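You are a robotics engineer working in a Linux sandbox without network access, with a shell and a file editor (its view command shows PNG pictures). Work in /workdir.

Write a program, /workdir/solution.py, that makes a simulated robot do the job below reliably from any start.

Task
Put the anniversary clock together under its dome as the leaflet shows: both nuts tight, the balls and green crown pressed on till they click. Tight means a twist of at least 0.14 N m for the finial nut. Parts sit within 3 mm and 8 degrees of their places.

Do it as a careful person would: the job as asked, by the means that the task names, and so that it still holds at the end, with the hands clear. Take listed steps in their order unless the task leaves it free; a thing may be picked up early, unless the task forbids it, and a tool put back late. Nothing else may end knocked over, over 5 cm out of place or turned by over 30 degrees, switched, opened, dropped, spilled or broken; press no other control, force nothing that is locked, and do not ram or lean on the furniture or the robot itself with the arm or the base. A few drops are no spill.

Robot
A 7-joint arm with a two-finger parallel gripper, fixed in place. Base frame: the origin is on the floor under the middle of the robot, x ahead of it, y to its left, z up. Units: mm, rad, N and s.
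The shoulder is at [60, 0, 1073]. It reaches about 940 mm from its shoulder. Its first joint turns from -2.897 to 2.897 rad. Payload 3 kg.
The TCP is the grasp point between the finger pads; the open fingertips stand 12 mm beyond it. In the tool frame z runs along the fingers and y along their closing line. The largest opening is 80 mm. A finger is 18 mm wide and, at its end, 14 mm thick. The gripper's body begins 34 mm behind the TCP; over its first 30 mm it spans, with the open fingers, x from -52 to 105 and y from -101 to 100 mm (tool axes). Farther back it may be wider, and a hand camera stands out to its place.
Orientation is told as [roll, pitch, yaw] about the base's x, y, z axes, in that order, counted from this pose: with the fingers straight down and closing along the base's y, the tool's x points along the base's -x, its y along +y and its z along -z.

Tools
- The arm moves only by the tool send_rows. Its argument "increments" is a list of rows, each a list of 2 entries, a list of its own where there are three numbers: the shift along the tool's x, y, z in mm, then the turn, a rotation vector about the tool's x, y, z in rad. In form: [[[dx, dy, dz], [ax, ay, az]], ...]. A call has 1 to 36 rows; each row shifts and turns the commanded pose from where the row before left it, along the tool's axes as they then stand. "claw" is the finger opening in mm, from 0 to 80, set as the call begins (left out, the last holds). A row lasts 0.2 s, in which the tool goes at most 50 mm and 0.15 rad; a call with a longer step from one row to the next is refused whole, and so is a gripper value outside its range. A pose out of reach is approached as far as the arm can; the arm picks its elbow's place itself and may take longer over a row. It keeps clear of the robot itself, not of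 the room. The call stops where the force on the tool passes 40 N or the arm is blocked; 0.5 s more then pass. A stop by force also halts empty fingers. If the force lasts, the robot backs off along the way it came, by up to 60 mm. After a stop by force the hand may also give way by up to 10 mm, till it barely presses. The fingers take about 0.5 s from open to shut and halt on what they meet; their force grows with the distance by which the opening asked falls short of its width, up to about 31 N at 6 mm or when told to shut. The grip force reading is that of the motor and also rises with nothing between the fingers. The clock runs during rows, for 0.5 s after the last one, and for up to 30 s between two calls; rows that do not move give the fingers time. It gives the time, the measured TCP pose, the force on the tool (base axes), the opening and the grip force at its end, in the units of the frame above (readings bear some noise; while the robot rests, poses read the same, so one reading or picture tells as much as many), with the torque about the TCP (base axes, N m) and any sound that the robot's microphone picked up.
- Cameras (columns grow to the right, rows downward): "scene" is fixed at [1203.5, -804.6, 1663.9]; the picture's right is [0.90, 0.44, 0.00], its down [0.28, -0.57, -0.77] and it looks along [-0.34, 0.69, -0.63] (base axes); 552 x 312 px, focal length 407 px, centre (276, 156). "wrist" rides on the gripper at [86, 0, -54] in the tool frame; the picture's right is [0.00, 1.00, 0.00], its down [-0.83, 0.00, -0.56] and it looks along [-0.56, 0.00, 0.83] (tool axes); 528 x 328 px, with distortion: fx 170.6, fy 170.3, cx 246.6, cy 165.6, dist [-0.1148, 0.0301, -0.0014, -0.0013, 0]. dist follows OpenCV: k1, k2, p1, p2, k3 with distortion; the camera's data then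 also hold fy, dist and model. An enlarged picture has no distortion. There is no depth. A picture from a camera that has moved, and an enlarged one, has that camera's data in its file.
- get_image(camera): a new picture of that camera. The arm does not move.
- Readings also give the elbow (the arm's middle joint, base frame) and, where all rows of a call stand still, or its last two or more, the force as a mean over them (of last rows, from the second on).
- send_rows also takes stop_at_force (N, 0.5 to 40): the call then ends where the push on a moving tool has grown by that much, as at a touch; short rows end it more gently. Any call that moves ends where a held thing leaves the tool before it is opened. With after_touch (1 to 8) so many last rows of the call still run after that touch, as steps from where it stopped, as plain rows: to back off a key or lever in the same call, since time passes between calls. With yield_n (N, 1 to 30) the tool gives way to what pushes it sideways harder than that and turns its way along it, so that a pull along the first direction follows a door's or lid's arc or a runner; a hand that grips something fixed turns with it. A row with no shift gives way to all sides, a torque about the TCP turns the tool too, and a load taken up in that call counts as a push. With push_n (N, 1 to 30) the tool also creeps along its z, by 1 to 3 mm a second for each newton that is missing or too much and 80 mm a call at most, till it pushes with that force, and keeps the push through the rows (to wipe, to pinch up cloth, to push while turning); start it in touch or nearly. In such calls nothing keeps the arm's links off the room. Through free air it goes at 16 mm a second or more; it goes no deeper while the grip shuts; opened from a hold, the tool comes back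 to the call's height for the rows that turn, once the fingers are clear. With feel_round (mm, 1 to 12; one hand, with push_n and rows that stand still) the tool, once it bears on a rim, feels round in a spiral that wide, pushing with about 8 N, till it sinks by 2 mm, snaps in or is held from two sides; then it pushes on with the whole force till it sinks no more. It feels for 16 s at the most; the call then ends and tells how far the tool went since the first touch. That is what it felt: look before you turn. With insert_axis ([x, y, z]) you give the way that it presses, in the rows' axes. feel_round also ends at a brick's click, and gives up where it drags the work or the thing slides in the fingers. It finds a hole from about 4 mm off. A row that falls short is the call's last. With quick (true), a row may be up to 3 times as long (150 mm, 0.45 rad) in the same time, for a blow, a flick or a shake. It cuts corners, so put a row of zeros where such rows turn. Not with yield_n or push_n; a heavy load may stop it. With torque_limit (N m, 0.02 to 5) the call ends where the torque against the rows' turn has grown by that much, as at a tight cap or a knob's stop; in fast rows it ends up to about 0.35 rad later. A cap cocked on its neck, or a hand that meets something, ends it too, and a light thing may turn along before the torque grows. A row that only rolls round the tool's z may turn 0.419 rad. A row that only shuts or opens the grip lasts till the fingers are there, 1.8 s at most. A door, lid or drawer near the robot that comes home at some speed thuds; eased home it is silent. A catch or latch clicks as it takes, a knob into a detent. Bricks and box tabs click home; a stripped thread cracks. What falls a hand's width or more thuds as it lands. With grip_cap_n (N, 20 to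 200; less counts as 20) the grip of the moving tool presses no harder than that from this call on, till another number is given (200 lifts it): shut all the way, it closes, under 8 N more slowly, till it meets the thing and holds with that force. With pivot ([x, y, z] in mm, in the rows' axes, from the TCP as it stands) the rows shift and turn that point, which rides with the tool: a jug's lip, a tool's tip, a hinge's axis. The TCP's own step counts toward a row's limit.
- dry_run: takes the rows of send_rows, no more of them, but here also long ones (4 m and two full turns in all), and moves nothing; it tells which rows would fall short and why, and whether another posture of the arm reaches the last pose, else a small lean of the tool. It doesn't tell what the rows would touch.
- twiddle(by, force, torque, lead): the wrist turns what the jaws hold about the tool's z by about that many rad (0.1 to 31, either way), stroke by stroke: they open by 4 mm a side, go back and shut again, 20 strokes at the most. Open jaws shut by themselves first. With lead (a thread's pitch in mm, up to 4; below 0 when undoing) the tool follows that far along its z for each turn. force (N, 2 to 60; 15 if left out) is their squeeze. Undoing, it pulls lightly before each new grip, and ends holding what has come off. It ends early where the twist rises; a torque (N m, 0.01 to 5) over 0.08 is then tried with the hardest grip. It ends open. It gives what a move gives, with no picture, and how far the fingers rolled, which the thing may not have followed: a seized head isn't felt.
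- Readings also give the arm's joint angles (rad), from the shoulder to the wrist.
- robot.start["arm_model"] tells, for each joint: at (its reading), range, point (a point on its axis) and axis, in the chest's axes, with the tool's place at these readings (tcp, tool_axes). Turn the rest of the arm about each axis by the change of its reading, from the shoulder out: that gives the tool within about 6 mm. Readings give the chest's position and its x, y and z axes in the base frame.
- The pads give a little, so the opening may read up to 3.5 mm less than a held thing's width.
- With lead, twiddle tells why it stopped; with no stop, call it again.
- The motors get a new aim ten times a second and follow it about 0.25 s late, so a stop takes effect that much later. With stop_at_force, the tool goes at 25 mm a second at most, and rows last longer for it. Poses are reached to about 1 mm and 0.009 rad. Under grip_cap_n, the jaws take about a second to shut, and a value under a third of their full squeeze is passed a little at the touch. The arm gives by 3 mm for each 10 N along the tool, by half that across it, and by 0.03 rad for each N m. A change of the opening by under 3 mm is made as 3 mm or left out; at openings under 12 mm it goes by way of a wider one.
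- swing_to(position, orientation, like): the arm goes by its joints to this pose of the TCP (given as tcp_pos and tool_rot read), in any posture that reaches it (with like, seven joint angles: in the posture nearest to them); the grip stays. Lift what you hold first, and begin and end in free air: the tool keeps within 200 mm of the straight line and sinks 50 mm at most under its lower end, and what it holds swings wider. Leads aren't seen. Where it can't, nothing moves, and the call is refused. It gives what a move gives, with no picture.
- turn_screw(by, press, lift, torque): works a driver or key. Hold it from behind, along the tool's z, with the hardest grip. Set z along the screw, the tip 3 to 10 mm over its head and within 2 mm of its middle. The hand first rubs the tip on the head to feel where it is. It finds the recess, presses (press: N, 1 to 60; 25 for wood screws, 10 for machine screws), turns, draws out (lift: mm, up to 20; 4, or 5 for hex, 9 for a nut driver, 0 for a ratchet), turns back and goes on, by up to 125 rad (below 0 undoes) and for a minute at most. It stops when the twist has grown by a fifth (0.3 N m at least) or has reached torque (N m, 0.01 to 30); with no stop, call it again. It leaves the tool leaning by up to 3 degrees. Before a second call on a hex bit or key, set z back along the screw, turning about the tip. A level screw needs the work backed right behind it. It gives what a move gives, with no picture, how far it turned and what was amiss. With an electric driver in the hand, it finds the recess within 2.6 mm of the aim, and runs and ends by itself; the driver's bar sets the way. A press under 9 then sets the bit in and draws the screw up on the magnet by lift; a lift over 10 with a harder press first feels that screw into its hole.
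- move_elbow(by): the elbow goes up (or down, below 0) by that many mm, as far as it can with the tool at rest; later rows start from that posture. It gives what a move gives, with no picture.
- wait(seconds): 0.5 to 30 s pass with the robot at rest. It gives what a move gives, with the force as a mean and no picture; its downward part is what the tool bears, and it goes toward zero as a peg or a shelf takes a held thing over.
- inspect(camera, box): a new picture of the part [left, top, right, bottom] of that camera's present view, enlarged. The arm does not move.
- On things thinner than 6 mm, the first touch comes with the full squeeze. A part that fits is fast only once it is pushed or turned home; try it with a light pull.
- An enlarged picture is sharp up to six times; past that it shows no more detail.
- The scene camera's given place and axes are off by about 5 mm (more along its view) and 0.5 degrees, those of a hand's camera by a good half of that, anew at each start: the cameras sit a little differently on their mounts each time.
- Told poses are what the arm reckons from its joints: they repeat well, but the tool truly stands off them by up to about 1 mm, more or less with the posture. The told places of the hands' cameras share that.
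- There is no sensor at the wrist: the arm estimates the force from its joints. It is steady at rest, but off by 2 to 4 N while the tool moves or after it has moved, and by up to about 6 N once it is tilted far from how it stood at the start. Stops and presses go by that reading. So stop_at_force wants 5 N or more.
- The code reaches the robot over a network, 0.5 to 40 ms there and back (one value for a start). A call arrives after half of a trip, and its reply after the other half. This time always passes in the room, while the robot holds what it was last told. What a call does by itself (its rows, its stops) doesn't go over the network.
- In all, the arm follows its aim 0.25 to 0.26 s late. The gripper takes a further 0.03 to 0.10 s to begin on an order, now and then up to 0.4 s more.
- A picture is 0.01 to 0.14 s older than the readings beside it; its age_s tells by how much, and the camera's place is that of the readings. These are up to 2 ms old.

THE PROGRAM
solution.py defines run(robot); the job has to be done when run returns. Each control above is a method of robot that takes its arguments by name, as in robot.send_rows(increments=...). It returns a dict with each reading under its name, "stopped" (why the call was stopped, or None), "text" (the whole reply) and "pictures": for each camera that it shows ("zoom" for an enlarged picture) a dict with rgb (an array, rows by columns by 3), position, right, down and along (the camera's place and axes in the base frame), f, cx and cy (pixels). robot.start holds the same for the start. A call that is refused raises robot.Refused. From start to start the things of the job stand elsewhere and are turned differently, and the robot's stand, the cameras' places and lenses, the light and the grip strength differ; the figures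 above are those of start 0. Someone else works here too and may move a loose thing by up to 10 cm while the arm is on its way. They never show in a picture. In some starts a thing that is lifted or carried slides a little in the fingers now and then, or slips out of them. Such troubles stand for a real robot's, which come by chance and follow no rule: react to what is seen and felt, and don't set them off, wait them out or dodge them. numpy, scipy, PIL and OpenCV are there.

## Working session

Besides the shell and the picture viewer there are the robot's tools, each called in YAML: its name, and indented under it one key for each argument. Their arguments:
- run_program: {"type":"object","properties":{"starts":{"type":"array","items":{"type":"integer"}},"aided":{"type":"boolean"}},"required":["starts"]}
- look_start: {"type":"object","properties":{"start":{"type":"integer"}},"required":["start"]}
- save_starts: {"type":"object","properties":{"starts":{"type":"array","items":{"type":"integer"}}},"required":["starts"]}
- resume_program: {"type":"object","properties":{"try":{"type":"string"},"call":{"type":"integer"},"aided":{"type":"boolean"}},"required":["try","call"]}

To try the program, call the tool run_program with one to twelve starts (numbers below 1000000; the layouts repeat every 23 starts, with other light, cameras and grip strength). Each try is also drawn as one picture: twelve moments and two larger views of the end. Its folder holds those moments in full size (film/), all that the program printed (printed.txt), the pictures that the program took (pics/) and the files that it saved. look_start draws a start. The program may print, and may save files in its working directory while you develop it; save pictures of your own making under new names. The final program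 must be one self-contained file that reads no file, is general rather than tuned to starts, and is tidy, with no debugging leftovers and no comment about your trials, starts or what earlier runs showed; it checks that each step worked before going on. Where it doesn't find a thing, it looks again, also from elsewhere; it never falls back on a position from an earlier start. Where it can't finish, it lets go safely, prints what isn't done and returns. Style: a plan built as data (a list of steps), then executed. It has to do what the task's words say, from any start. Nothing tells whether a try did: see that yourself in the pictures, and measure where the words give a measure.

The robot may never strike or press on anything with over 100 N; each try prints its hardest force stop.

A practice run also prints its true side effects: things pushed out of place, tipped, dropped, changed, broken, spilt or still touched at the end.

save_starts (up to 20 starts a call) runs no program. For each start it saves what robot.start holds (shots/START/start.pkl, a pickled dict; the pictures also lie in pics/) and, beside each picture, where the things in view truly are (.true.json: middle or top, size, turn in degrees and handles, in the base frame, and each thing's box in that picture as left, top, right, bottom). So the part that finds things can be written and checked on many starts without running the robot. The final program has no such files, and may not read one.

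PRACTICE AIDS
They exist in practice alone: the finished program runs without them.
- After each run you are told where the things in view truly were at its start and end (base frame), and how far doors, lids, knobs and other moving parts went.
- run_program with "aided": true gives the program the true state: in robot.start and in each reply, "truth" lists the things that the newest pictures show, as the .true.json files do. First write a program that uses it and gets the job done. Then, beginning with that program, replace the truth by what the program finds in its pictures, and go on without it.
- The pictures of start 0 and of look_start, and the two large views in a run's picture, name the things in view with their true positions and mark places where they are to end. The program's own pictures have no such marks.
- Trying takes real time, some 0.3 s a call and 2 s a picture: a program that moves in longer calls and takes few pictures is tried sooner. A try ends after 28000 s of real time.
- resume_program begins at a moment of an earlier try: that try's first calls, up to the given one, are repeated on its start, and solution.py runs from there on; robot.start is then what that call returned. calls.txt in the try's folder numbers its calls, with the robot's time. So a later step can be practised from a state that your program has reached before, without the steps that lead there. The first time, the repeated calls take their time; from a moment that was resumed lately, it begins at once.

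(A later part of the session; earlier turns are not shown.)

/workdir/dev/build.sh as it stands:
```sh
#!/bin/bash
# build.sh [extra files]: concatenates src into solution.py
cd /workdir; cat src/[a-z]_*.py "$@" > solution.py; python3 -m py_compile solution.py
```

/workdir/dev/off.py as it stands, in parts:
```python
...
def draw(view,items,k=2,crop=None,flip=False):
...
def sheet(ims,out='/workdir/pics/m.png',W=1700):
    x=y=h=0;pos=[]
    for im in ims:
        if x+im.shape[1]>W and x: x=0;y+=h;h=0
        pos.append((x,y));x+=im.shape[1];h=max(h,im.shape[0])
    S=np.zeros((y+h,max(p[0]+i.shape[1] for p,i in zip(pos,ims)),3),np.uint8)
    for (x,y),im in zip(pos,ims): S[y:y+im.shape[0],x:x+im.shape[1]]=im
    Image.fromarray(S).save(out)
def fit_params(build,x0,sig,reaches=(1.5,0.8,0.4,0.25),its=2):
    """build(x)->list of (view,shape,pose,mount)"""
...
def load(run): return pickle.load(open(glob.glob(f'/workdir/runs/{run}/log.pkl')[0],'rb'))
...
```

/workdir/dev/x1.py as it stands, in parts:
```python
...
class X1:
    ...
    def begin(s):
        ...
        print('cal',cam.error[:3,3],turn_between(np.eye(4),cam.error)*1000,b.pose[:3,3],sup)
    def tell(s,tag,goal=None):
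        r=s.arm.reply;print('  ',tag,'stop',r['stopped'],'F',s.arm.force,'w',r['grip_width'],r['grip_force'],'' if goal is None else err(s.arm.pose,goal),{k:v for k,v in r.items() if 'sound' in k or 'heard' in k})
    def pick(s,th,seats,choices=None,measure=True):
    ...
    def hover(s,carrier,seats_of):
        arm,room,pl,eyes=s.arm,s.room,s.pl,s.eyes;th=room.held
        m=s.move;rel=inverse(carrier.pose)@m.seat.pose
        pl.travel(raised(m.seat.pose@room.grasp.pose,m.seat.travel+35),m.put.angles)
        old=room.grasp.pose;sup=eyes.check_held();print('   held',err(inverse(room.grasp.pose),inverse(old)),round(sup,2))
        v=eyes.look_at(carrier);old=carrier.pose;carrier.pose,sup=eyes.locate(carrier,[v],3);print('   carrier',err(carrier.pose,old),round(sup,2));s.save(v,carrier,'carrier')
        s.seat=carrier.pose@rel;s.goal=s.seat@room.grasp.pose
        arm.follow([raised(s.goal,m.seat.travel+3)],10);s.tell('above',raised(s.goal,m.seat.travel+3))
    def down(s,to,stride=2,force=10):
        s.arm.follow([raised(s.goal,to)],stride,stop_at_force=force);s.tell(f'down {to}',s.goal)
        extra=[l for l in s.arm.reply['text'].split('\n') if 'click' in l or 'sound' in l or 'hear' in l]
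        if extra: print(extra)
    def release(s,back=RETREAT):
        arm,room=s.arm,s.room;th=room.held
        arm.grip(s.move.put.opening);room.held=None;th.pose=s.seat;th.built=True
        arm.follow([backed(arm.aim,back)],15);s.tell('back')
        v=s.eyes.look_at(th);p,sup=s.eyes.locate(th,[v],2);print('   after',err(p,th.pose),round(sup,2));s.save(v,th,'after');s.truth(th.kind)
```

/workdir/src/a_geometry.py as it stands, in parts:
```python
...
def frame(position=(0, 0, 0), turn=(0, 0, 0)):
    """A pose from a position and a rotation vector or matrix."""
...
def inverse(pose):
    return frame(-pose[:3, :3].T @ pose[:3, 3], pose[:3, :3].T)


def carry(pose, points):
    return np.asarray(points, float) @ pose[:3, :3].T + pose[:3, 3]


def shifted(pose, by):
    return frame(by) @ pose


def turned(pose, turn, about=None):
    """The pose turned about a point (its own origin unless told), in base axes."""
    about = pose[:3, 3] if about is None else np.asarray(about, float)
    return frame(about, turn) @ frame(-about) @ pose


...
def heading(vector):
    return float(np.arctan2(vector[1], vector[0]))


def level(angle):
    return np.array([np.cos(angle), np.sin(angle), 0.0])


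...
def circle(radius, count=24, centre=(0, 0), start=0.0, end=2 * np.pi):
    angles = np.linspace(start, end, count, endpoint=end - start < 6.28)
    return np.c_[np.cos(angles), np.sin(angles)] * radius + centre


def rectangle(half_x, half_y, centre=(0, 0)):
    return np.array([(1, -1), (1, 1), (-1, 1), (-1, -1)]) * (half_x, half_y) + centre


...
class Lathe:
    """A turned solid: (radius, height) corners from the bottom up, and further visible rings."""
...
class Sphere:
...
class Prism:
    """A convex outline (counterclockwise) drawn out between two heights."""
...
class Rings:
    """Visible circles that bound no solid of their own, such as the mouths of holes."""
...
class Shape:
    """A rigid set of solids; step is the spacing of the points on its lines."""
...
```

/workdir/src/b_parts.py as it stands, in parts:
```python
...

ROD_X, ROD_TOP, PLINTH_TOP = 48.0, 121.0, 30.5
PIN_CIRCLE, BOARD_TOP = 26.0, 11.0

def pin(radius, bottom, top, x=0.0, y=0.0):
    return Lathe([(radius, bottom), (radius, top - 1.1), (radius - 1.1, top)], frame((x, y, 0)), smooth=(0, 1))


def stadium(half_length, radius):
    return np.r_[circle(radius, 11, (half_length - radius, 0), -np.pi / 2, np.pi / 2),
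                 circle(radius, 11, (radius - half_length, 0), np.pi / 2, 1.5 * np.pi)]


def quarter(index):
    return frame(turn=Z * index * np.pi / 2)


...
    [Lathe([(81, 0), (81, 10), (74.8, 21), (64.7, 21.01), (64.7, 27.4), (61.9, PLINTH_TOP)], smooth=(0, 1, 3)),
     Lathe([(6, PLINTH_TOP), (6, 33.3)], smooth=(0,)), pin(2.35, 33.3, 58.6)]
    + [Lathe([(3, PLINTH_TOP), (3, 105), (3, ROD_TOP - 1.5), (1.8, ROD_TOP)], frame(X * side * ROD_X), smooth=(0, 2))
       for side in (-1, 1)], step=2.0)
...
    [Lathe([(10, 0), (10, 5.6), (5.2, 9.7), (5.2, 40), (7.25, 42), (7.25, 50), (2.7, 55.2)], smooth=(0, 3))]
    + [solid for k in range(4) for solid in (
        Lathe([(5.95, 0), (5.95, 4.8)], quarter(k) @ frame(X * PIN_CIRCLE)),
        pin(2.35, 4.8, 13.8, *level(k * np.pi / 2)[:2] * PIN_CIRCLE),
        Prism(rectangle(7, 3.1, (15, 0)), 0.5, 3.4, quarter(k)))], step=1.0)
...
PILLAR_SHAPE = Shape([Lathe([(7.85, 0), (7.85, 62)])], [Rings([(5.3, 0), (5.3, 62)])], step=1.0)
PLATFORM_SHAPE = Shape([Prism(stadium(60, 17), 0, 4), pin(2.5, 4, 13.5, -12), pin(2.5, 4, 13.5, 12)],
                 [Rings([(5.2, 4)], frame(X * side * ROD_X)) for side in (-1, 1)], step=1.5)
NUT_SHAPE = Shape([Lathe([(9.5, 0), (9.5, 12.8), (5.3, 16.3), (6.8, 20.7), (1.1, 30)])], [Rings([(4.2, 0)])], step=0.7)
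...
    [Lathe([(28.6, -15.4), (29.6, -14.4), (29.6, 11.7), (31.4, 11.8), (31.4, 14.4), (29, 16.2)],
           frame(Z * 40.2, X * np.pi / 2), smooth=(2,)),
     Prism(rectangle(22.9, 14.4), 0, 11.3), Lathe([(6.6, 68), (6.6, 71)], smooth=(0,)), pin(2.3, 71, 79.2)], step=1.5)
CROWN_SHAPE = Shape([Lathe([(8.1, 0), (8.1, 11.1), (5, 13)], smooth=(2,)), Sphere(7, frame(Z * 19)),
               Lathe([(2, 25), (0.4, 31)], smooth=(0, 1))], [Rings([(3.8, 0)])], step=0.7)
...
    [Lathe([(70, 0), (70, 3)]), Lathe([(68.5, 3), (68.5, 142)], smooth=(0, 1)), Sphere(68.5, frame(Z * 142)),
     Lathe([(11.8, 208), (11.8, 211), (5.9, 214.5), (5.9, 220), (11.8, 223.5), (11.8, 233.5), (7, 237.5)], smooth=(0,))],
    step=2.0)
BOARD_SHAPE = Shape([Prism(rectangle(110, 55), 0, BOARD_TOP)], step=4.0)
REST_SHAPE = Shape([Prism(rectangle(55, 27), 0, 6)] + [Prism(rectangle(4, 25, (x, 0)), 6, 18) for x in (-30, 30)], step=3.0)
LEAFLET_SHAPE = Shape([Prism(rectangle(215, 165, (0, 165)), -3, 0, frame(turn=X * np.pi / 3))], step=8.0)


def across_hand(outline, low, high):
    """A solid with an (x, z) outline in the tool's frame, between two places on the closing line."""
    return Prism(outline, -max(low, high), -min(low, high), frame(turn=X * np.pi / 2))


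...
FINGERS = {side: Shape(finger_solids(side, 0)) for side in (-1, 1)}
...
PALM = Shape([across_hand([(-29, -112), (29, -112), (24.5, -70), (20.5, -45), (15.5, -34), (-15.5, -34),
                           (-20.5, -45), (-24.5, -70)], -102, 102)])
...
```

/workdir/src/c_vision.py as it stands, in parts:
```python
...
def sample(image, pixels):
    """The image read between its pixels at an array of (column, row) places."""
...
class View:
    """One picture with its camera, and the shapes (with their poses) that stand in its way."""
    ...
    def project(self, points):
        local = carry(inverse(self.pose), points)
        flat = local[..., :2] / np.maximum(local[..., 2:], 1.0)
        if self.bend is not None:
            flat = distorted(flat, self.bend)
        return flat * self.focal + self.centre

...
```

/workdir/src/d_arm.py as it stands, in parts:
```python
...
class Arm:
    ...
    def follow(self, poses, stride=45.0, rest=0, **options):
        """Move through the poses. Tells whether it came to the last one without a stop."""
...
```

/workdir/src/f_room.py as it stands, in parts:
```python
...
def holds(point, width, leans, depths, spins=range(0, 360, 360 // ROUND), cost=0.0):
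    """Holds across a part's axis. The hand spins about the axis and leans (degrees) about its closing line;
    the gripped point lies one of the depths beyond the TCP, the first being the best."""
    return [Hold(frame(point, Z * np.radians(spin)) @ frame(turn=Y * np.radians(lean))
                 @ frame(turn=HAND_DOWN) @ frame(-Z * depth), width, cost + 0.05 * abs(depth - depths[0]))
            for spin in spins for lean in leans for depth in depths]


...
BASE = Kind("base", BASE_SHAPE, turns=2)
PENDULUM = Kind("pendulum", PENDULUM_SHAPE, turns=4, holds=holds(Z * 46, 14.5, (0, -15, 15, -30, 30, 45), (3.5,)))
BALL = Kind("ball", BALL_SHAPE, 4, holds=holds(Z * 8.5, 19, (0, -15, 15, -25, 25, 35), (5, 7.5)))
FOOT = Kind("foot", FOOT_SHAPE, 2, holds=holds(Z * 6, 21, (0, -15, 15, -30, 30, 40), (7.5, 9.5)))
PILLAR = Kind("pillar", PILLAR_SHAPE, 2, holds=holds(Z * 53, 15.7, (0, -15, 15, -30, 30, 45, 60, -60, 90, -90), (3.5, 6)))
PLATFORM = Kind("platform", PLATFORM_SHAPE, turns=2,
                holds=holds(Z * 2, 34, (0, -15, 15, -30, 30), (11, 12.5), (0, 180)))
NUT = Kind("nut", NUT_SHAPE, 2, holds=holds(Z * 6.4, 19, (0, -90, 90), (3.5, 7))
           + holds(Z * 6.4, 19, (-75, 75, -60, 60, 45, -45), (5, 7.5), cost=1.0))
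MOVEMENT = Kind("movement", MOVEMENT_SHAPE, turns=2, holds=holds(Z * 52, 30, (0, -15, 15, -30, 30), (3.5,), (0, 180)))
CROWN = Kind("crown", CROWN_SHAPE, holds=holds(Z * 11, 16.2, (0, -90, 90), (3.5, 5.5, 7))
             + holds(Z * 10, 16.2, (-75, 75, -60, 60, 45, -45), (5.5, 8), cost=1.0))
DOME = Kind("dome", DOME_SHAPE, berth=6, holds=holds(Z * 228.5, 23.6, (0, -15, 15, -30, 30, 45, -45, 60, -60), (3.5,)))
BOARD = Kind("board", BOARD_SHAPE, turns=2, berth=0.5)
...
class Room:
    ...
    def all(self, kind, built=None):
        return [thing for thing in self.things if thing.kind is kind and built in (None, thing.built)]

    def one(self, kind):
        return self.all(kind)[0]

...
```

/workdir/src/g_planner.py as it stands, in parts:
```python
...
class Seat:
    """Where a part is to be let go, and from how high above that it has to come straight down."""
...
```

```bash
cd /workdir/dev && cat > m13.py <<'E'
from off import *
D=load('016_start5');TB=D['table']
def views(name):
    pose,L=D['out'][name];V=[]
    for d in L:
        v=View.__new__(View);v.__dict__.update(d)
        logs=np.log(v.rgb.astype(np.float32)+12);r,g,b=cv2.split(logs);v.tones=cv2.merge([(r+g+b)/3,r-b,1.5*(g-(r+b)/2)])
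        v.screens=list(zip([PALM,FINGERS[-1],FINGERS[1]],d['screens']));V.append(v)
    return pose,V
def fit(name,shape_of,p0,sig={},lean=0,reaches=(1.5,.8,.5,.3,.25)):
    pose,V=views(name);p=dict(x=0,y=0,z=0,yaw=0,tl=0,**p0)
    P=lambda p:shifted(turned(pose,Z*p['yaw']),(p['x'],p['y'],p['z']))@frame(turn=Y*p['tl'])
    def build(p):
        s=shape_of(p);return [(v,s,P(p),D['error']) for v in V]
    print(name);p=fit_params(build,p,{'*':1.0,'z':.15,'yaw':.03,'tl':lean,**sig},reaches)
    return [draw(v,[(s,T)],1,12,True) for v,s,T,m in build(p)],P(p),V
def base(p): return Shape([Lathe([(p['r0'],0),(p['r0'],p['z0']),(p['r1'],p['z1']),(p['r2'],p['z1']+.01),(p['r2'],p['z2']),(p['r3'],p['z3'])],smooth=(0,1,3)),
     Lathe([(p['rc'],p['z3']),(p['rc'],p['zc'])],smooth=(0,)),pin(p['rp'],p['zc'],p['zp'])]+[Lathe([(3,p['z3']),(3,p['zt']),(3,p['top']-1.2),(1.8,p['top'])],frame(X*s*p['rx']),smooth=(0,2)) for s in(-1,1)],step=1.5)
def pend(p): return Shape([Lathe([(p['rh'],0),(p['rh'],p['zh']),(p['rs'],p['zs']),(p['rs'],p['z1']),(p['rk'],p['z2']),(p['rk'],p['z3']),(p['rt'],p['zt'])],smooth=(0,3))]+[s for k in range(4) for s in(
    Lathe([(p['rd'],0),(p['rd'],p['zd'])],quarter(k)@frame(X*p['pc'])),pin(p['rp'],p['zd'],p['zp'],*level(k*np.pi/2)[:2]*p['pc']),Prism(rectangle(7,p['wa'],(15,0)),.5,p['za'],quarter(k)))],step=.8)
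def plat(p): return Shape([Prism(stadium(p['l'],p['w']),0,p['t']),pin(p['rp'],p['t'],p['zp'],-p['px']),pin(p['rp'],p['t'],p['zp'],p['px'])],[Rings([(p['rh'],p['t'])],frame(X*s*48)) for s in(-1,1)],step=1)
def mov(p): return Shape([Lathe([(p['r']-1,p['y0']),(p['r'],p['y0']+1),(p['r'],p['y1']),(p['rb'],p['y1']+.1),(p['rb'],p['y2']),(p['rg'],p['y3'])],frame(Z*p['zc'],X*np.pi/2),smooth=(2,)),
   Prism(rectangle(p['hx'],p['hy']),0,p['hz']),Lathe([(p['rs'],p['zs']-3),(p['rs'],p['zs'])],smooth=(0,)),pin(p['rp'],p['zs'],p['zp'])],step=1)
if __name__=='__main__':
    ims=[]
    ims+=fit('base',base,dict(r0=82,z0=10,r1=75,z1=21,r2=65,z2=28,r3=62,z3=31,rc=6,zc=35,rp=2.4,zp=60,zt=105,top=121,rx=48))[0][:1]
    ims+=fit('pendulum',pend,dict(rh=10,zh=6,rs=5.2,zs=10.5,z1=42,rk=7.4,z2=44,z3=52.5,rt=2.8,zt=58,rd=6,zd=5,pc=26,rp=2.4,zp=14,wa=3.1,za=3.6))[0][:2]
    ims+=fit('platform',plat,dict(l=60,w=17,t=5,rp=2.4,zp=14,px=12,rh=5.2))[0][:2]
    ims+=fit('movement',mov,dict(r=30,y0=-15.5,y1=12,rb=32,y2=14.5,rg=29.5,y3=16.5,zc=41,hx=23,hy=14.5,hz=12,rs=6.6,zs=73,rp=2.4,zp=82))[0][:4]
    sheet(ims)
E
python3 m13.py
```

```text
base
rms 0.23275679809774738 x=-0.04548(0.01) y=0.1654(0.01) z=-0.1242(0.09) yaw=0.006059(0.0004) r0=81.4(0.05) z0=8.319(0.3) r1=74.96(0.01) z1=21.12(0.1) r2=64.75(0.01) z2=27.32(0.1) r3=61.82(0.02) z3=30.88(0.1) rc=6.28(0.04) zc=33.53(0.1) rp=1.934(0.04) zp=59.7(0.2) zt=105(0.1) top=120.8(0.1) rx=48.07(0.02)
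pendulum
rms 0.09327944228488247 x=0.3087(0.01) y=0.2264(0.01) z=-0.2807(0.04) yaw=-0.004279(0.0006) rh=9.934(0.03) zh=5.319(0.07) rs=5.163(0.02) zs=9.516(0.09) z1=39.36(0.2) rk=7.309(0.03) z2=42.76(0.09) z3=52.21(0.06) rt=3.011(0.06) zt=57.38(0.07) rd=5.943(0.02) zd=4.489(0.05) pc=25.98(0.02) rp=2.215(0.02) zp=13.95(0.07) wa=3.03(0.02) za=3.139(0.05)
platform
rms 0.13070222530990622 x=0.00448(0.02) y=0.1888(0.02) z=-0.1678(0.04) yaw=0.00641(0.0005) l=60.05(0.03) w=16.94(0.02) t=4.037(0.05) rp=2.488(0.04) zp=13.78(0.1) px=12.85(0.05) rh=4.174(0.05)
movement
rms 0.1162017181297184 x=-0.4304(0.03) y=0.11(0.02) z=-0.2857(0.09) yaw=0.004625(0.0006) r=30(0.02) y0=-15.91(0.04) y1=11.23(0.04) rb=31.8(0.02) y2=15.69(0.04) rg=29.14(0.02) y3=16.9(0.04) zc=40.93(0.1) hx=23.5(0.05) hy=14.4(0.06) hz=11.81(0.1) rs=6.965(0.04) zs=73.98(0.1) rp=2.387(0.05) zp=82.22(0.1)
```

View /workdir/pics/m.png

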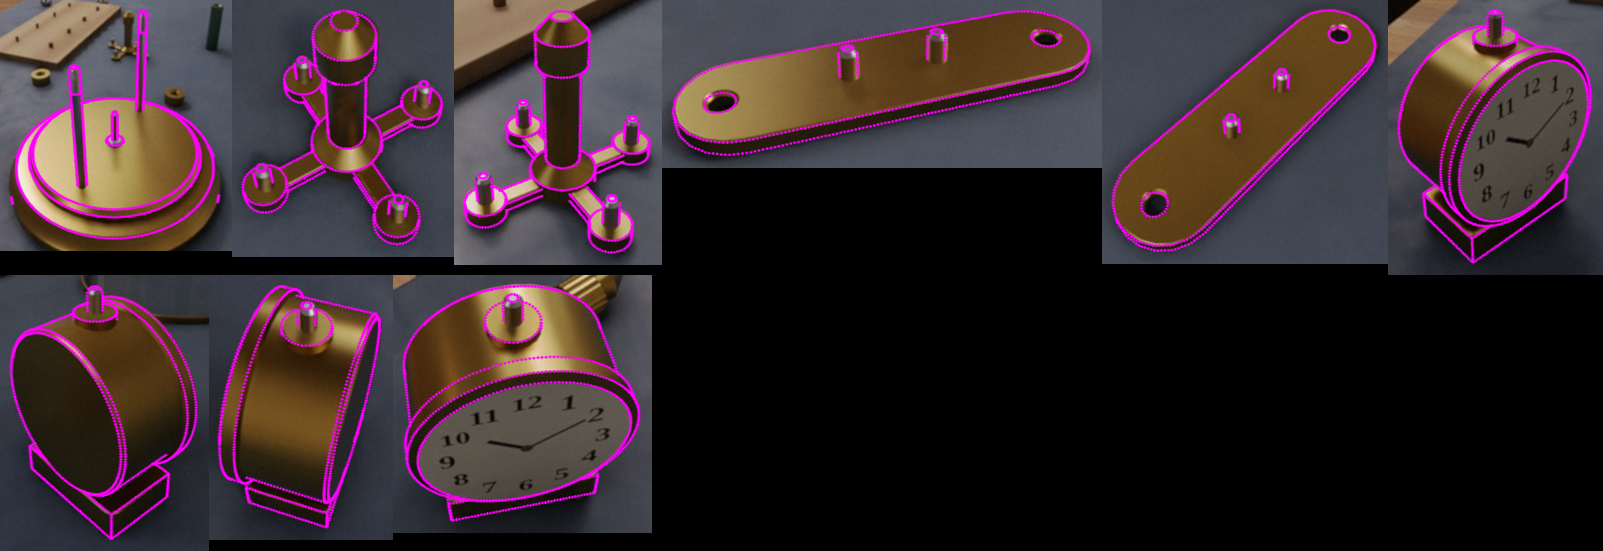

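```bash
cd /workdir/dev && cat > m14.py <<'E'
from m13 import *
def crown(p): return Shape([Lathe([(p['r'],0),(p['r'],p['z1']),(p['rn'],p['z2'])],smooth=(2,)),Sphere(p['rs'],frame(Z*p['zs'])),Lathe([(p['rt'],p['zb']),(.4,p['zt'])],smooth=(0,1))],[Rings([(p['rh'],0)])],step=.5)
def nut(p): return Shape([Lathe([(p['r'],0),(p['r'],p['z1']),(p['r2'],p['z2']),(p['r3'],p['z3']),(p['r4'],p['z4'])])],[Rings([(p['rh'],0)])],step=.5)
def dome(p): return Shape([Lathe([(p['r0'],0),(p['r0'],p['z0'])]),Lathe([(p['r'],p['z0']),(p['r'],p['zs'])],smooth=(0,1)),Sphere(p['r'],frame(Z*p['zs'])),
   Lathe([(p['k0'],p['za']-3),(p['k0'],p['za']),(p['k1'],p['zb']),(p['k1'],p['zc']),(p['k2'],p['zd']),(p['k2'],p['ze']),(p['k3'],p['zf'])],smooth=(0,))],step=1.5)
def rest(p): return Shape([Prism(rectangle(p['a'],p['b']),0,p['t'])]+[Prism(rectangle(p['w'],p['l'],(s*p['px'],0)),p['t'],p['h']) for s in(-1,1)],step=1.5)
def board(p): return Shape([Prism(rectangle(p['a'],p['b']),0,p['t'])],step=2)
ims=[]
ims+=fit('crown',crown,dict(r=8.3,z1=11.2,rn=5,z2=13,rs=7,zs=19,rt=2,zb=25,zt=31,rh=3.8),dict(z=1),.05)[0][:3]
ims+=fit('nut',nut,dict(r=9.5,z1=12.8,r2=5.3,z2=16.3,r3=6.8,z3=20.7,r4=1.1,z4=30,rh=4.2),dict(z=.3),.02)[0][:2]
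ims+=fit('dome',dome,dict(r0=70,z0=3,r=69,zs=143,k0=12,za=213,k1=6,zb=217,zc=222,k2=12,zd=226,ze=236,k3=7,zf=240),dict(zs=3))[0][:2]
ims+=fit('rest',rest,dict(a=45,b=25,t=6,w=5,l=25,px=28,h=18),{'*':4},reaches=(6,4,2.5,1.5,.8,.4))[0][:2]
ims+=fit('board',board,dict(a=110,b=55,t=11))[0][:1]
pose,V=views('leaflet');ims+=[draw(v,[(LEAFLET_SHAPE,pose)],1,None,True) for v in V]
sheet(ims)
E
python3 m14.py
```

```text
crown
rms 0.09231118876349122 x=0.2452(0.04) y=0.4344(0.04) z=-1.119(0.05) yaw=0.02051(0.002) tl=-0.008185(0.003) r=8.462(0.02) z1=11.15(0.05) rn=4.897(0.9) z2=12.77(0.4) rs=7.272(0.03) zs=19.39(0.07) rt=3.073(0.4) zb=25.5(0.9) zt=31.47(0.3) rh=3.924(0.05)
nut
rms 0.08410423151248334 x=0.6376(0.03) y=0.203(0.03) z=-0.2283(0.03) yaw=0.005641(0.002) tl=-0.01233(0.002) r=9.593(0.02) z1=12.89(0.04) r2=5.415(0.08) z2=15.81(0.05) r3=6.9(0.05) z3=20.82(0.05) r4=1.298(0.08) z4=29.88(0.09) rh=4.577(0.04)
dome
rms 0.2779072406877144 x=0.3788(0.01) y=-0.4199(0.01) z=1.608(0.07) yaw=0.003228(0.03) r0=68.92(0.02) z0=0.3782(0.07) r=67.25(0.01) zs=143.7(0.08) k0=11.73(0.04) za=211.1(0.09) k1=5.257(0.04) zb=214.6(0.1) zc=219.7(0.1) k2=11.43(0.02) zd=224(0.09) ze=233.4(0.08) k3=6.045(0.07) zf=238.8(0.09)
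rest
rms 0.1332791923538653 x=0.05488(0.02) y=-2.697(0.02) z=3.838(0.06) yaw=0.0003187(0.0005) a=42.83(0.03) b=30.04(0.02) t=1.266(0.07) w=3.158(0.02) l=30.08(0.04) px=30.92(0.02) h=12.34(0.07)
board
rms 0.17556637756875024 x=0.1693(0.01) y=0.1292(0.02) z=1.239(0.03) yaw=-0.008488(0.0002) a=109.9(0.02) b=55.06(0.01) t=9.169(0.03)
```

View /workdir/pics/m.png

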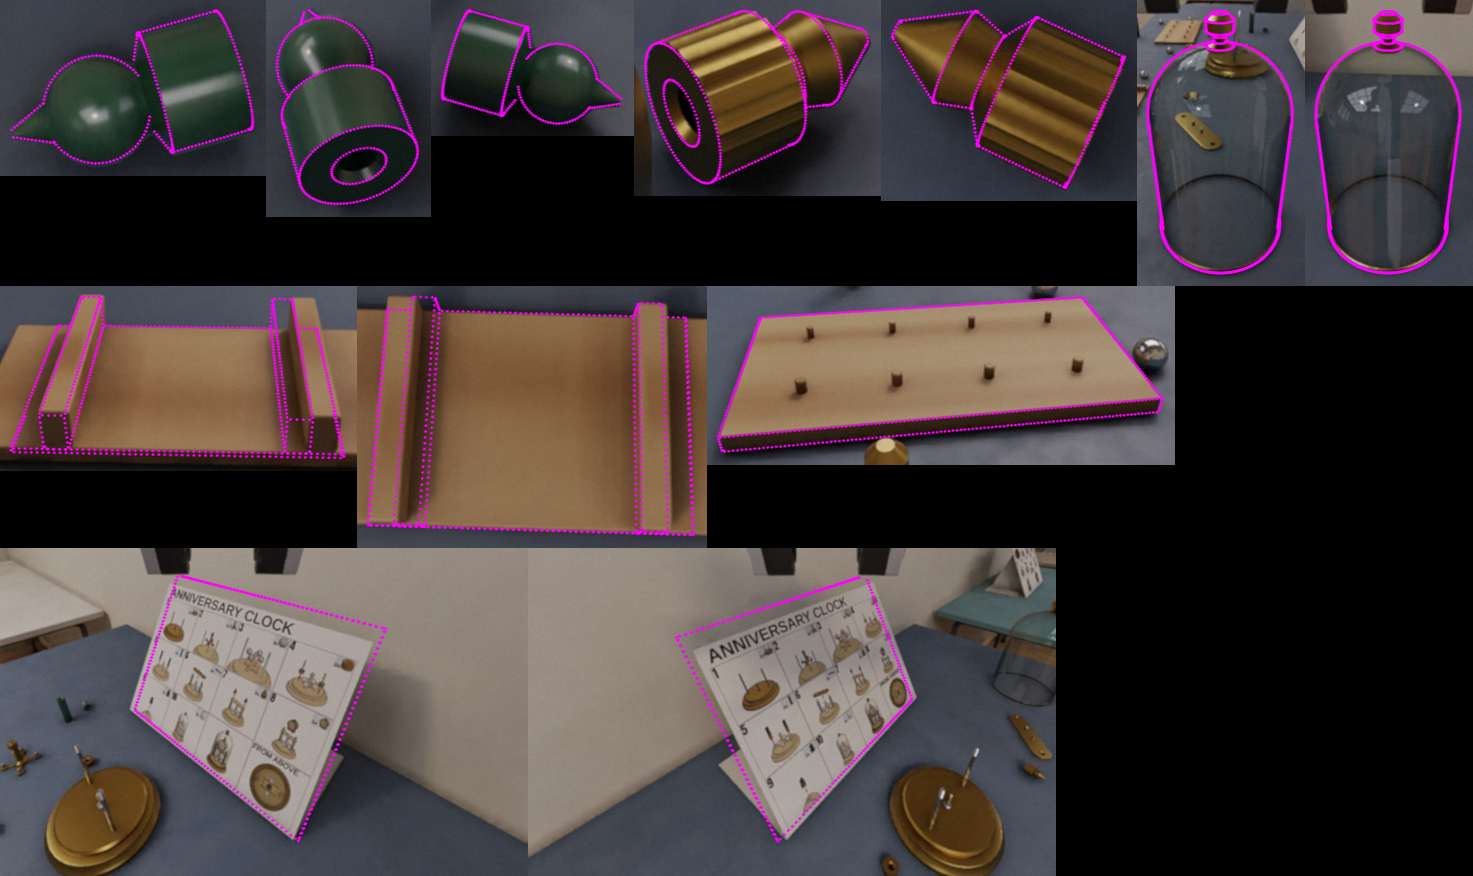

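```bash
cd /workdir/dev && cat > m15.py <<'E'
from m13 import *
def rest(p): return Shape([Prism(rectangle(p['a'],p['b']),0,p['t'])]+[Prism(rectangle(p['w'],p['l'],(s*p['px'],0)),p['t'],p['h']) for s in(-1,1)],step=1.5)
def board(p): return Shape([Prism(rectangle(110,55),0,p['t'])]+[Lathe([(p['r'],p['t']),(p['r'],p['h'])],frame((p[f'x{i}'],p[f'y{j}'],0))) for i in range(4) for j in range(2)],step=1)
pose,V=views('board');v=V[0]
o=inverse(pose)
im=draw(v,[(BOARD_SHAPE,pose)],1,None,False)
# ortho picture at peg-foot height
u,w=np.meshgrid(np.arange(-115,115,.25),np.arange(-60,60,.25))
O=np.mean([sample(v.rgb,v.project(carry(pose,np.stack([u,w,u*0+10.5],-1)))) for v in V],0).astype(np.uint8)
g=cv2.GaussianBlur(O.astype(np.float32).sum(2),(0,0),5);g=g-cv2.GaussianBlur(g,(0,0),25);g[:40]=g[-40:]=0;g[:,:40]=g[:,-40:]=0
for k in range(8):
    i,j=np.unravel_index(g.argmin(),g.shape);print(u[i,j],w[i,j]);cv2.circle(g,(int(j),int(i)),60,0,-1)
ims=fit('rest',rest,dict(a=60,b=30,t=6,w=3,l=30,px=32,h=18),{'*':1,'a':10,'z':.05,'x':1,'y':1},reaches=(3,2,1.5,.8,.4))[0][:3]
def leaf(p): return Shape([Prism(rectangle(p['a'],p['b']/2,(0,p['b']/2)),-p['t'],0,frame(Z*p['z0'],X*p['lean']))],step=4)
pose,V=views('leaflet');print(pose)
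D['out']['leaflet']=(shifted(pose,(0,0,TB-pose[2,3])),D['out']['leaflet'][1])
ims+=fit('leaflet',leaf,dict(a=215,b=305,t=3,z0=1.5,lean=1.047),{'*':10,'t':.5,'z0':1,'lean':.03},reaches=(8,5,3,2,1))[0]
sheet(ims)
E
python3 m15.py
```

```text
-75.0 27.0
-24.75 26.5
-75.25 -25.0
-25.25 -25.75
25.25 26.25
75.0 -26.5
75.5 25.75
24.75 -26.0
rest
rms 0.17174444453946666 x=-0.05857(0.02) y=0.2026(0.02) z=0.2568(0.04) yaw=0.001458(0.0004) a=59.86(0.04) b=29.75(0.02) t=4.944(0.05) w=3.93(0.02) l=29.97(0.03) px=34.01(0.02) h=16.55(0.05)
[[  0.03   1.     0.   752.25]
 [ -1.     0.03   0.   181.08]
 [  0.     0.     1.   730.83]
 [  0.     0.     0.     1.  ]]
leaflet
rms 0.36500629891594993 x=-5.478(0.04) y=2.075(0.03) z=0.1862(0.1) yaw=0.007335(0.0002) a=213.4(0.02) b=293(0.05) t=0.1351(0.07) z0=9.778(0.2) lean=1.042(0.0004)
```

View /workdir/pics/m.png

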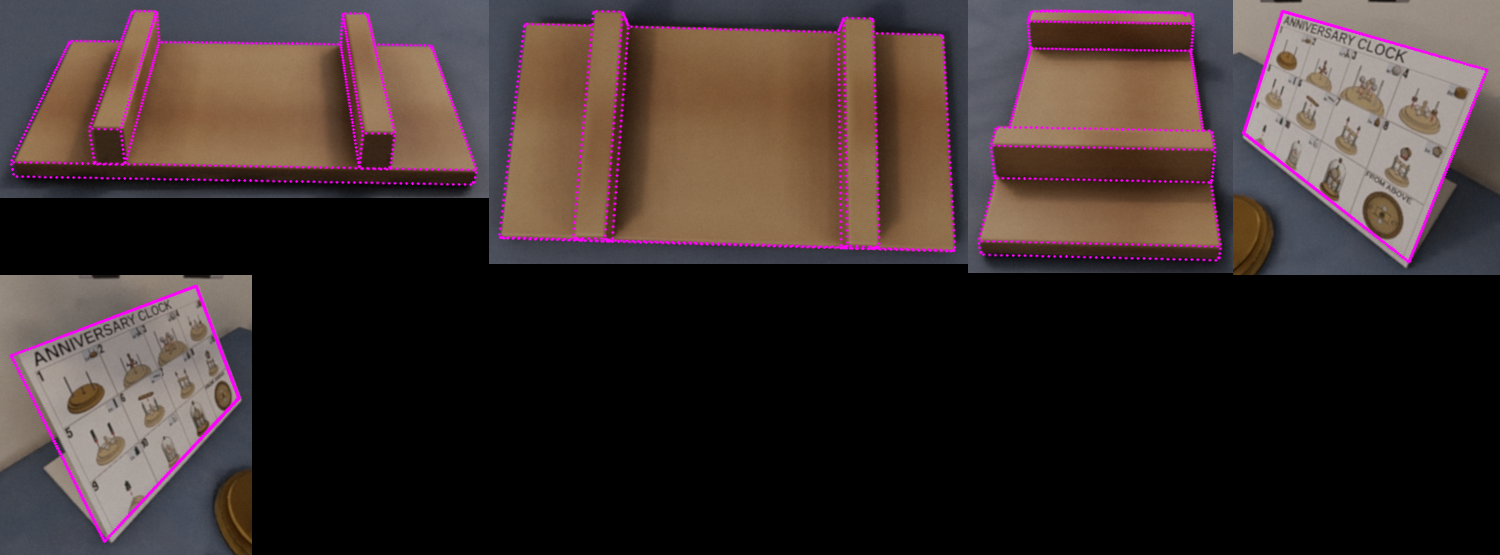

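```bash
cd /workdir && python3 - <<'E'
p='src/b_parts.py';s=open(p).read()
a=s.index('BASE_SHAPE = ');b=s.index('\n\ndef across_hand')
s=s[:a]+'''BASE_SHAPE = Shape(
    [Lathe([(81.6, 0), (81.6, 8.5), (75, 21.1), (64.75, 21.11), (64.75, 27.4), (61.8, PLINTH_TOP)], smooth=(0, 1, 3)),
     Lathe([(6.2, PLINTH_TOP), (6.2, 33.8)], smooth=(0,)), pin(2.2, 33.8, 60)]
    + [Lathe([(3, PLINTH_TOP), (3, 105), (3, ROD_TOP - 1.2), (1.8, ROD_TOP)], frame(X * side * ROD_X), smooth=(0, 2))
       for side in (-1, 1)], step=2.0)
PENDULUM_SHAPE = Shape(
    [Lathe([(10, 0), (10, 5.7), (5.2, 9.9), (5.2, 40), (7.35, 43.1), (7.35, 52.6), (3, 57.8)], smooth=(0, 3))]
    + [solid for k in range(4) for solid in (
        Lathe([(5.95, 0), (5.95, 4.9)], quarter(k) @ frame(X * PIN_CIRCLE)),
        pin(2.25, 4.9, 14.3, *level(k * np.pi / 2)[:2] * PIN_CIRCLE),
        Prism(rectangle(7, 3.05, (15, 0)), 0.5, 3.5, quarter(k)))], step=1.0)
BALL_SHAPE = Shape([Sphere(9.5, frame(Z * 8.5))], step=0.5)
FOOT_SHAPE = Shape([Lathe([(10.5, 0), (10.5, 12)])], [Rings([(5.35, 0), (5.35, 12)])], step=0.8)
PILLAR_SHAPE = Shape([Lathe([(7.9, 0), (7.9, 62)])], [Rings([(5.3, 0), (5.3, 62)])], step=1.0)
PLATFORM_SHAPE = Shape([Prism(stadium(60, 17), 0, 4.1), pin(2.45, 4.1, 14, -13), pin(2.45, 4.1, 14, 13)],
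                       [Rings([(4.3, 0), (4.3, 4.1)], frame(X * side * ROD_X)) for side in (-1, 1)], step=1.5)
NUT_SHAPE = Shape([Lathe([(9.55, 0), (9.55, 12.9), (5.4, 15.9), (6.9, 20.9), (1.3, 30)])], [Rings([(4.55, 0)])], step=0.7)
MOVEMENT_SHAPE = Shape(
    [Lathe([(29, -15.9), (30, -14.9), (30, 11.2), (31.8, 11.3), (31.8, 15.7), (29.1, 16.9)],
           frame(Z * 41, X * np.pi / 2), smooth=(2,)),
     Prism(rectangle(23.5, 14.4), 0, 12), Lathe([(7, 70), (7, 74)], smooth=(0,)), pin(2.4, 74, 82.2)], step=1.5)
CROWN_SHAPE = Shape([Lathe([(8.45, 0), (8.45, 11.1), (4.2, 13.2)], smooth=(2,)), Sphere(7.25, frame(Z * 19.3)),
                     Lathe([(3, 25.6), (0.4, 31.2)], smooth=(0, 1))], [Rings([(3.9, 0)])], step=0.7)
DOME_SHAPE = Shape(
    [Lathe([(69, 0), (69, 2.5)], smooth=(0,)), Lathe([(67.3, 2.5), (67.3, 145.3)], smooth=(0, 1)),
     Sphere(67.3, frame(Z * 145.3)),
     Lathe([(11.7, 209.5), (11.7, 212.7), (5.3, 216.2), (5.3, 221.3), (11.45, 225.6), (11.45, 235), (6, 240.3)],
           smooth=(0,))], step=2.0)
BOARD_SHAPE = Shape([Prism(rectangle(110, 55), 0, BOARD_TOP)]
                    + [pin(2.4, BOARD_TOP, 19, x, y) for x in (-75, -25, 25, 75) for y in (-26, 26)], step=3.0)
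REST_SHAPE = Shape([Prism(rectangle(60, 30), 0, 5.2)] + [Prism(rectangle(4, 30, (x, 0)), 5.2, 17) for x in (-34, 34)],
                   step=2.0)
LEAFLET_SHAPE = Shape([Prism(rectangle(211, 152, (0, 152)), -2, 0, frame(Z * 2, X * np.pi / 3))], step=6.0)
'''+s[b:]
s=s.replace("ROD_X, ROD_TOP, PLINTH_TOP = 48.0, 121.0, 30.5\nPIN_CIRCLE, BOARD_TOP = 26.0, 11.0","ROD_X, ROD_TOP, PLINTH_TOP = 48.0, 121.0, 31.0\nPIN_CIRCLE, BOARD_TOP = 26.0, 10.7")
open(p,'w').write(s)
p='src/f_room.py';s=open(p).read()
s=s.replace("holds(Z * 46, 14.5,","holds(Z * 48, 14.7,").replace("holds(Z * 52, 30,","holds(Z * 54, 32.8,").replace("holds(Z * 228.5, 23.6,","holds(Z * 230, 23,").replace("holds(Z * 11, 16.2,","holds(Z * 9, 17,").replace("holds(Z * 10, 16.2,","holds(Z * 9, 17,")
open(p,'w').write(s)
p='dev/x1.py';s=open(p).read()
s=s.replace("""    def tell(s,tag,goal=None):
        r=s.arm.reply;print('  ',tag,'stop',r['stopped'],""","""    def tell(s,tag,goal=None):
        r=s.arm.reply;print('  ',tag,'stop',str(r['stopped'])[:55],""")
open(p,'w').write(s)
E
cat > dev/x2.py <<'E'

def run(robot):
    x=X1(robot);x.begin();room=x.room;arm=x.arm;base=room.one(BASE);pend=room.one(PENDULUM)
    x.pick(pend,[Seat(base.pose@frame(Z*34.7),26)]);x.hover(base,None);x.down(15);x.down(-4);x.release()
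    for k in (1,3):
        b=room.all(BALL,False)[-1]
        k0=round((heading(base.pose[:3,0])-heading(pend.pose[:3,0]))/(np.pi/2))
        x.pick(b,[Seat(pend.pose@quarter(k+k0)@frame((26,0,4.9)),9.4)]);x.hover(pend,None);x.down(-3,1)
        for z in (-2,-4,-6,-8): x.down(z,1,30)
        arm.follow([x.goal],3);x.release()
    for sd in (-1,1):
        f=room.all(FOOT,False)[0]
        x.pick(f,[Seat(base.pose@frame((48*sd,0,31+h)),90-h,h/40) for h in (0,60)]);x.hover(base,None);x.down(0);x.release();f.pose=base.pose@frame((48*sd,0,31))
    for sd in (-1,1):
        x.pick(room.all(PILLAR,False)[0],[Seat(base.pose@frame((48*sd,0,43)),78)]);x.hover(base,None);x.down(65);x.down(-3,4);x.release()
    pf=room.one(PLATFORM)
    x.pick(pf,[Seat(base.pose@frame(Z*105),16)]);x.hover(base,None);x.down(-3);x.release()
    for sd in (-1,1):
        n=room.all(NUT,False)[0]
        x.pick(n,[Seat(pf.pose@frame((48*sd,0,11)),5)]);x.hover(pf,None);x.down(-4,1,7);x.seat=arm.pose@inverse(room.grasp.pose);x.release()
E
dev/build.sh dev/aid.py dev/x1.py dev/x2.py
```

```text
(no output)
```

run_program:
  starts: [28]
  aided: true

```text
start 28: the program ran to its end; ended at 307 s after 247 calls; force stops 0; side effects: none; picture: runs/017_start28/film.png
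truly, at the start (base frame, mm): clock base middle [580.0, 199.0, 801.0], turned 85.0 degrees; pendulum middle [518.0, 408.0, 769.0], turned -107.0 degrees; pillar foot middle [602.0, 315.0, 746.0], turned 174.0 degrees; clock pillar middle [278.0, 394.0, 771.0], turned -13.0 degrees; pillar foot middle [451.0, 299.0, 746.0], turned 17.0 degrees; clock pillar middle [621.0, 460.0, 771.0], turned 78.0 degrees; clock platform middle [520.0, -83.0, 747.0], turned -53.0 degrees; clock movement middle [361.0, -266.0, 781.0], turned 60.0 degrees; glass dome middle [569.0, -256.0, 860.0], turned 63.0 degrees; pendulum ball middle [415.0, 567.0, 749.0], turned -149.0 degrees; pendulum ball middle [320.0, 533.0, 749.0], turned -101.0 degrees; pendulum ball middle [404.0, 266.0, 749.0], turned -138.0 degrees; pendulum ball middle [376.0, 113.0, 749.0], turned 10.0 degrees; finial nut middle [325.0, -194.0, 749.0], turned 88.0 degrees; finial nut middle [493.0, 18.0, 749.0], turned 169.0 degrees; clock crown middle [667.0, 476.0, 748.0], turned 82.0 degrees
truly, at the end (base frame, mm): clock base middle [580.0, 198.0, 801.0], turned 84.0 degrees; pendulum middle [580.0, 198.0, 804.0], turned -96.0 degrees; pillar foot middle [576.0, 151.0, 777.0], turned 169.0 degrees; pillar foot middle [585.0, 246.0, 777.0], turned 10.0 degrees; clock pillar middle [584.0, 246.0, 814.0], turned 69.0 degrees; clock platform middle [580.0, 198.0, 852.0], turned 84.0 degrees; clock movement middle [361.0, -266.0, 781.0], turned 60.0 degrees; glass dome middle [569.0, -256.0, 860.0], turned 63.0 degrees; pendulum ball middle [415.0, 567.0, 749.0], turned -149.0 degrees; pendulum ball middle [320.0, 533.0, 749.0], turned -101.0 degrees; pendulum ball middle [605.0, 196.0, 790.0], turned 178.0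 degrees; pendulum ball middle [554.0, 201.0, 790.0], turned 143.0 degrees; finial nut middle [575.0, 151.0, 871.0], turned -49.0 degrees; finial nut middle [585.0, 246.0, 871.0], turned 100.0 degrees; clock parts board middle [401.0, 441.0, 749.0], turned -90.0 degrees; clock leaflet middle [836.0, 184.0, 873.0], turned -88.0 degrees
-0.8 -4.3] w 33.8 27.7  {}
   held [-0.36 -0.17  0.9   0.19 -0.66  0.07] [-0.37  0.07 14.27] 0.82
   held [ 0.17 -0.04  0.02  0.06  0.23  0.08] 0.76
   carrier [ 0.22 -0.03 -0.27  0.    0.   -0.13] 0.89
   above stop None F [ 0.1 -0.1 -2. ] w 33.8 28.1 [ 0.09  0.2  -0.66 -0.31  0.07 -0.29] {}
   down -3 stop None F [ 0.4 -1.2  2.1] w 33.8 27.9 [ 0.29  0.3  -0.46 -0.28 -0.22 -0.17] {}
   back stop None F [ 1.4  0.  -2.4] w 47.8 0.0  {}
   after [-0.49  0.05 -0.48  0.    0.   -0.11] 0.74
   truth [([580.0, 198.0, 852.0], 85.0, 0, [845.0, 859.0])]
nut seen [ 0.2  -0.13  0.79  0.25 -0.01 -0.17] 0.78
   hover [-0.25  0.22 -0.37 -0.1   0.    0.08] 0.72 tilt 0.0
   at stop None F [-0.5 -1.   0.7] w 32.8 0.1 [ 0.04  0.11  0.43  0.25 -0.01  0.14] {}
   shut stop None F [-0.69 -0.71  0.75] w 17.9 28.4 [ 0.04  0.11  0.43  0.25 -0.01  0.14] {}
   lifted stop None F [ 1.   0.8 -2.5] w 17.9 27.4  {}
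   held [ 0.76  0.01 -0.08 -0.    0.61  0.01] [-5.77 -0.05  3.82] 0.71
   held [ 0.36  0.01 -0.2  -0.    0.09 -0.06] 0.76
   carrier [-0.51  0.28  0.41  0.    0.   -0.46] 0.87
   above stop None F [-0.7  0.8  0.2] w 17.9 27.7 [-0.11  0.65 -0.52  0.13  0.05 -0.08] {}
   down -4 stop stopped in row 11: the force on the tool changed by as  F [-0.8  1.   0.5] w 17.9 28.0 [ 0.29  0.25  1.18  0.16  0.1  -0.08] {}
   back stop None F [-2.1  1.1 -0.2] w 32.9 0.1  {}
   after [ 0.83 -0.87 -0.78  0.    0.    0.  ] 0.77
   truth [([575.0, 151.0, 871.0], -49.0, 0, [856.0, 886.0]), ([493.0, 18.0, 749.0], 169.0, 90, [740.0, 759.0])]
nut seen [-0.03  0.36  0.24 -0.12 -0.61 -0.15] 0.75
   hover [-0.04 -0.07  0.05  0.07  0.35 -0.26] 0.74 tilt 1.0
   at stop None F [ 0.5 -0.9 -0.7] w 32.9 0.1 [-0.45  0.31 -0.5  -0.11  0.05 -0.11] {}
   shut stop None F [ 0.13 -0.93 -0.58] w 17.9 27.8 [-0.45  0.31 -0.4  -0.11  0.05 -0.11] {}
   lifted stop None F [-0.3 -0.1 -1.4] w 17.9 27.5  {}
   held [ 0.84  0.1  -0.4  -0.03  0.87  0.14] [-6.07 -0.08  6.2 ] 0.76
   held [ 0.51  0.05 -0.17 -0.01  0.44 -0.02] 0.77
   carrier [ 0.98 -0.96 -0.39  0.    0.    0.45] 0.82
   above stop None F [-1.1 -2.3 -0.1] w 17.9 28.1 [-0.32 -0.08 -0.08 -0.03  0.22 -0.  ] {}
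   down -4 stop stopped in row 10: the force on the tool changed by as  F [-0.8 -0.4  0. ] w 17.9 27.9 [-0.12  0.32  2.02 -0.12  0.15  0.11] {}
   back stop None F [-0.6 -1.4 -1.8] w 32.9 0.1  {}
   after [-0.79  1.44 -0.93  0.    0.    0.  ] 0.7
   truth [([575.0, 151.0, 871.0], -49.0, 0, [856.0, 886.0]), ([585.0, 246.0, 871.0], 100.0, 0, [856.0, 886.0])]
```

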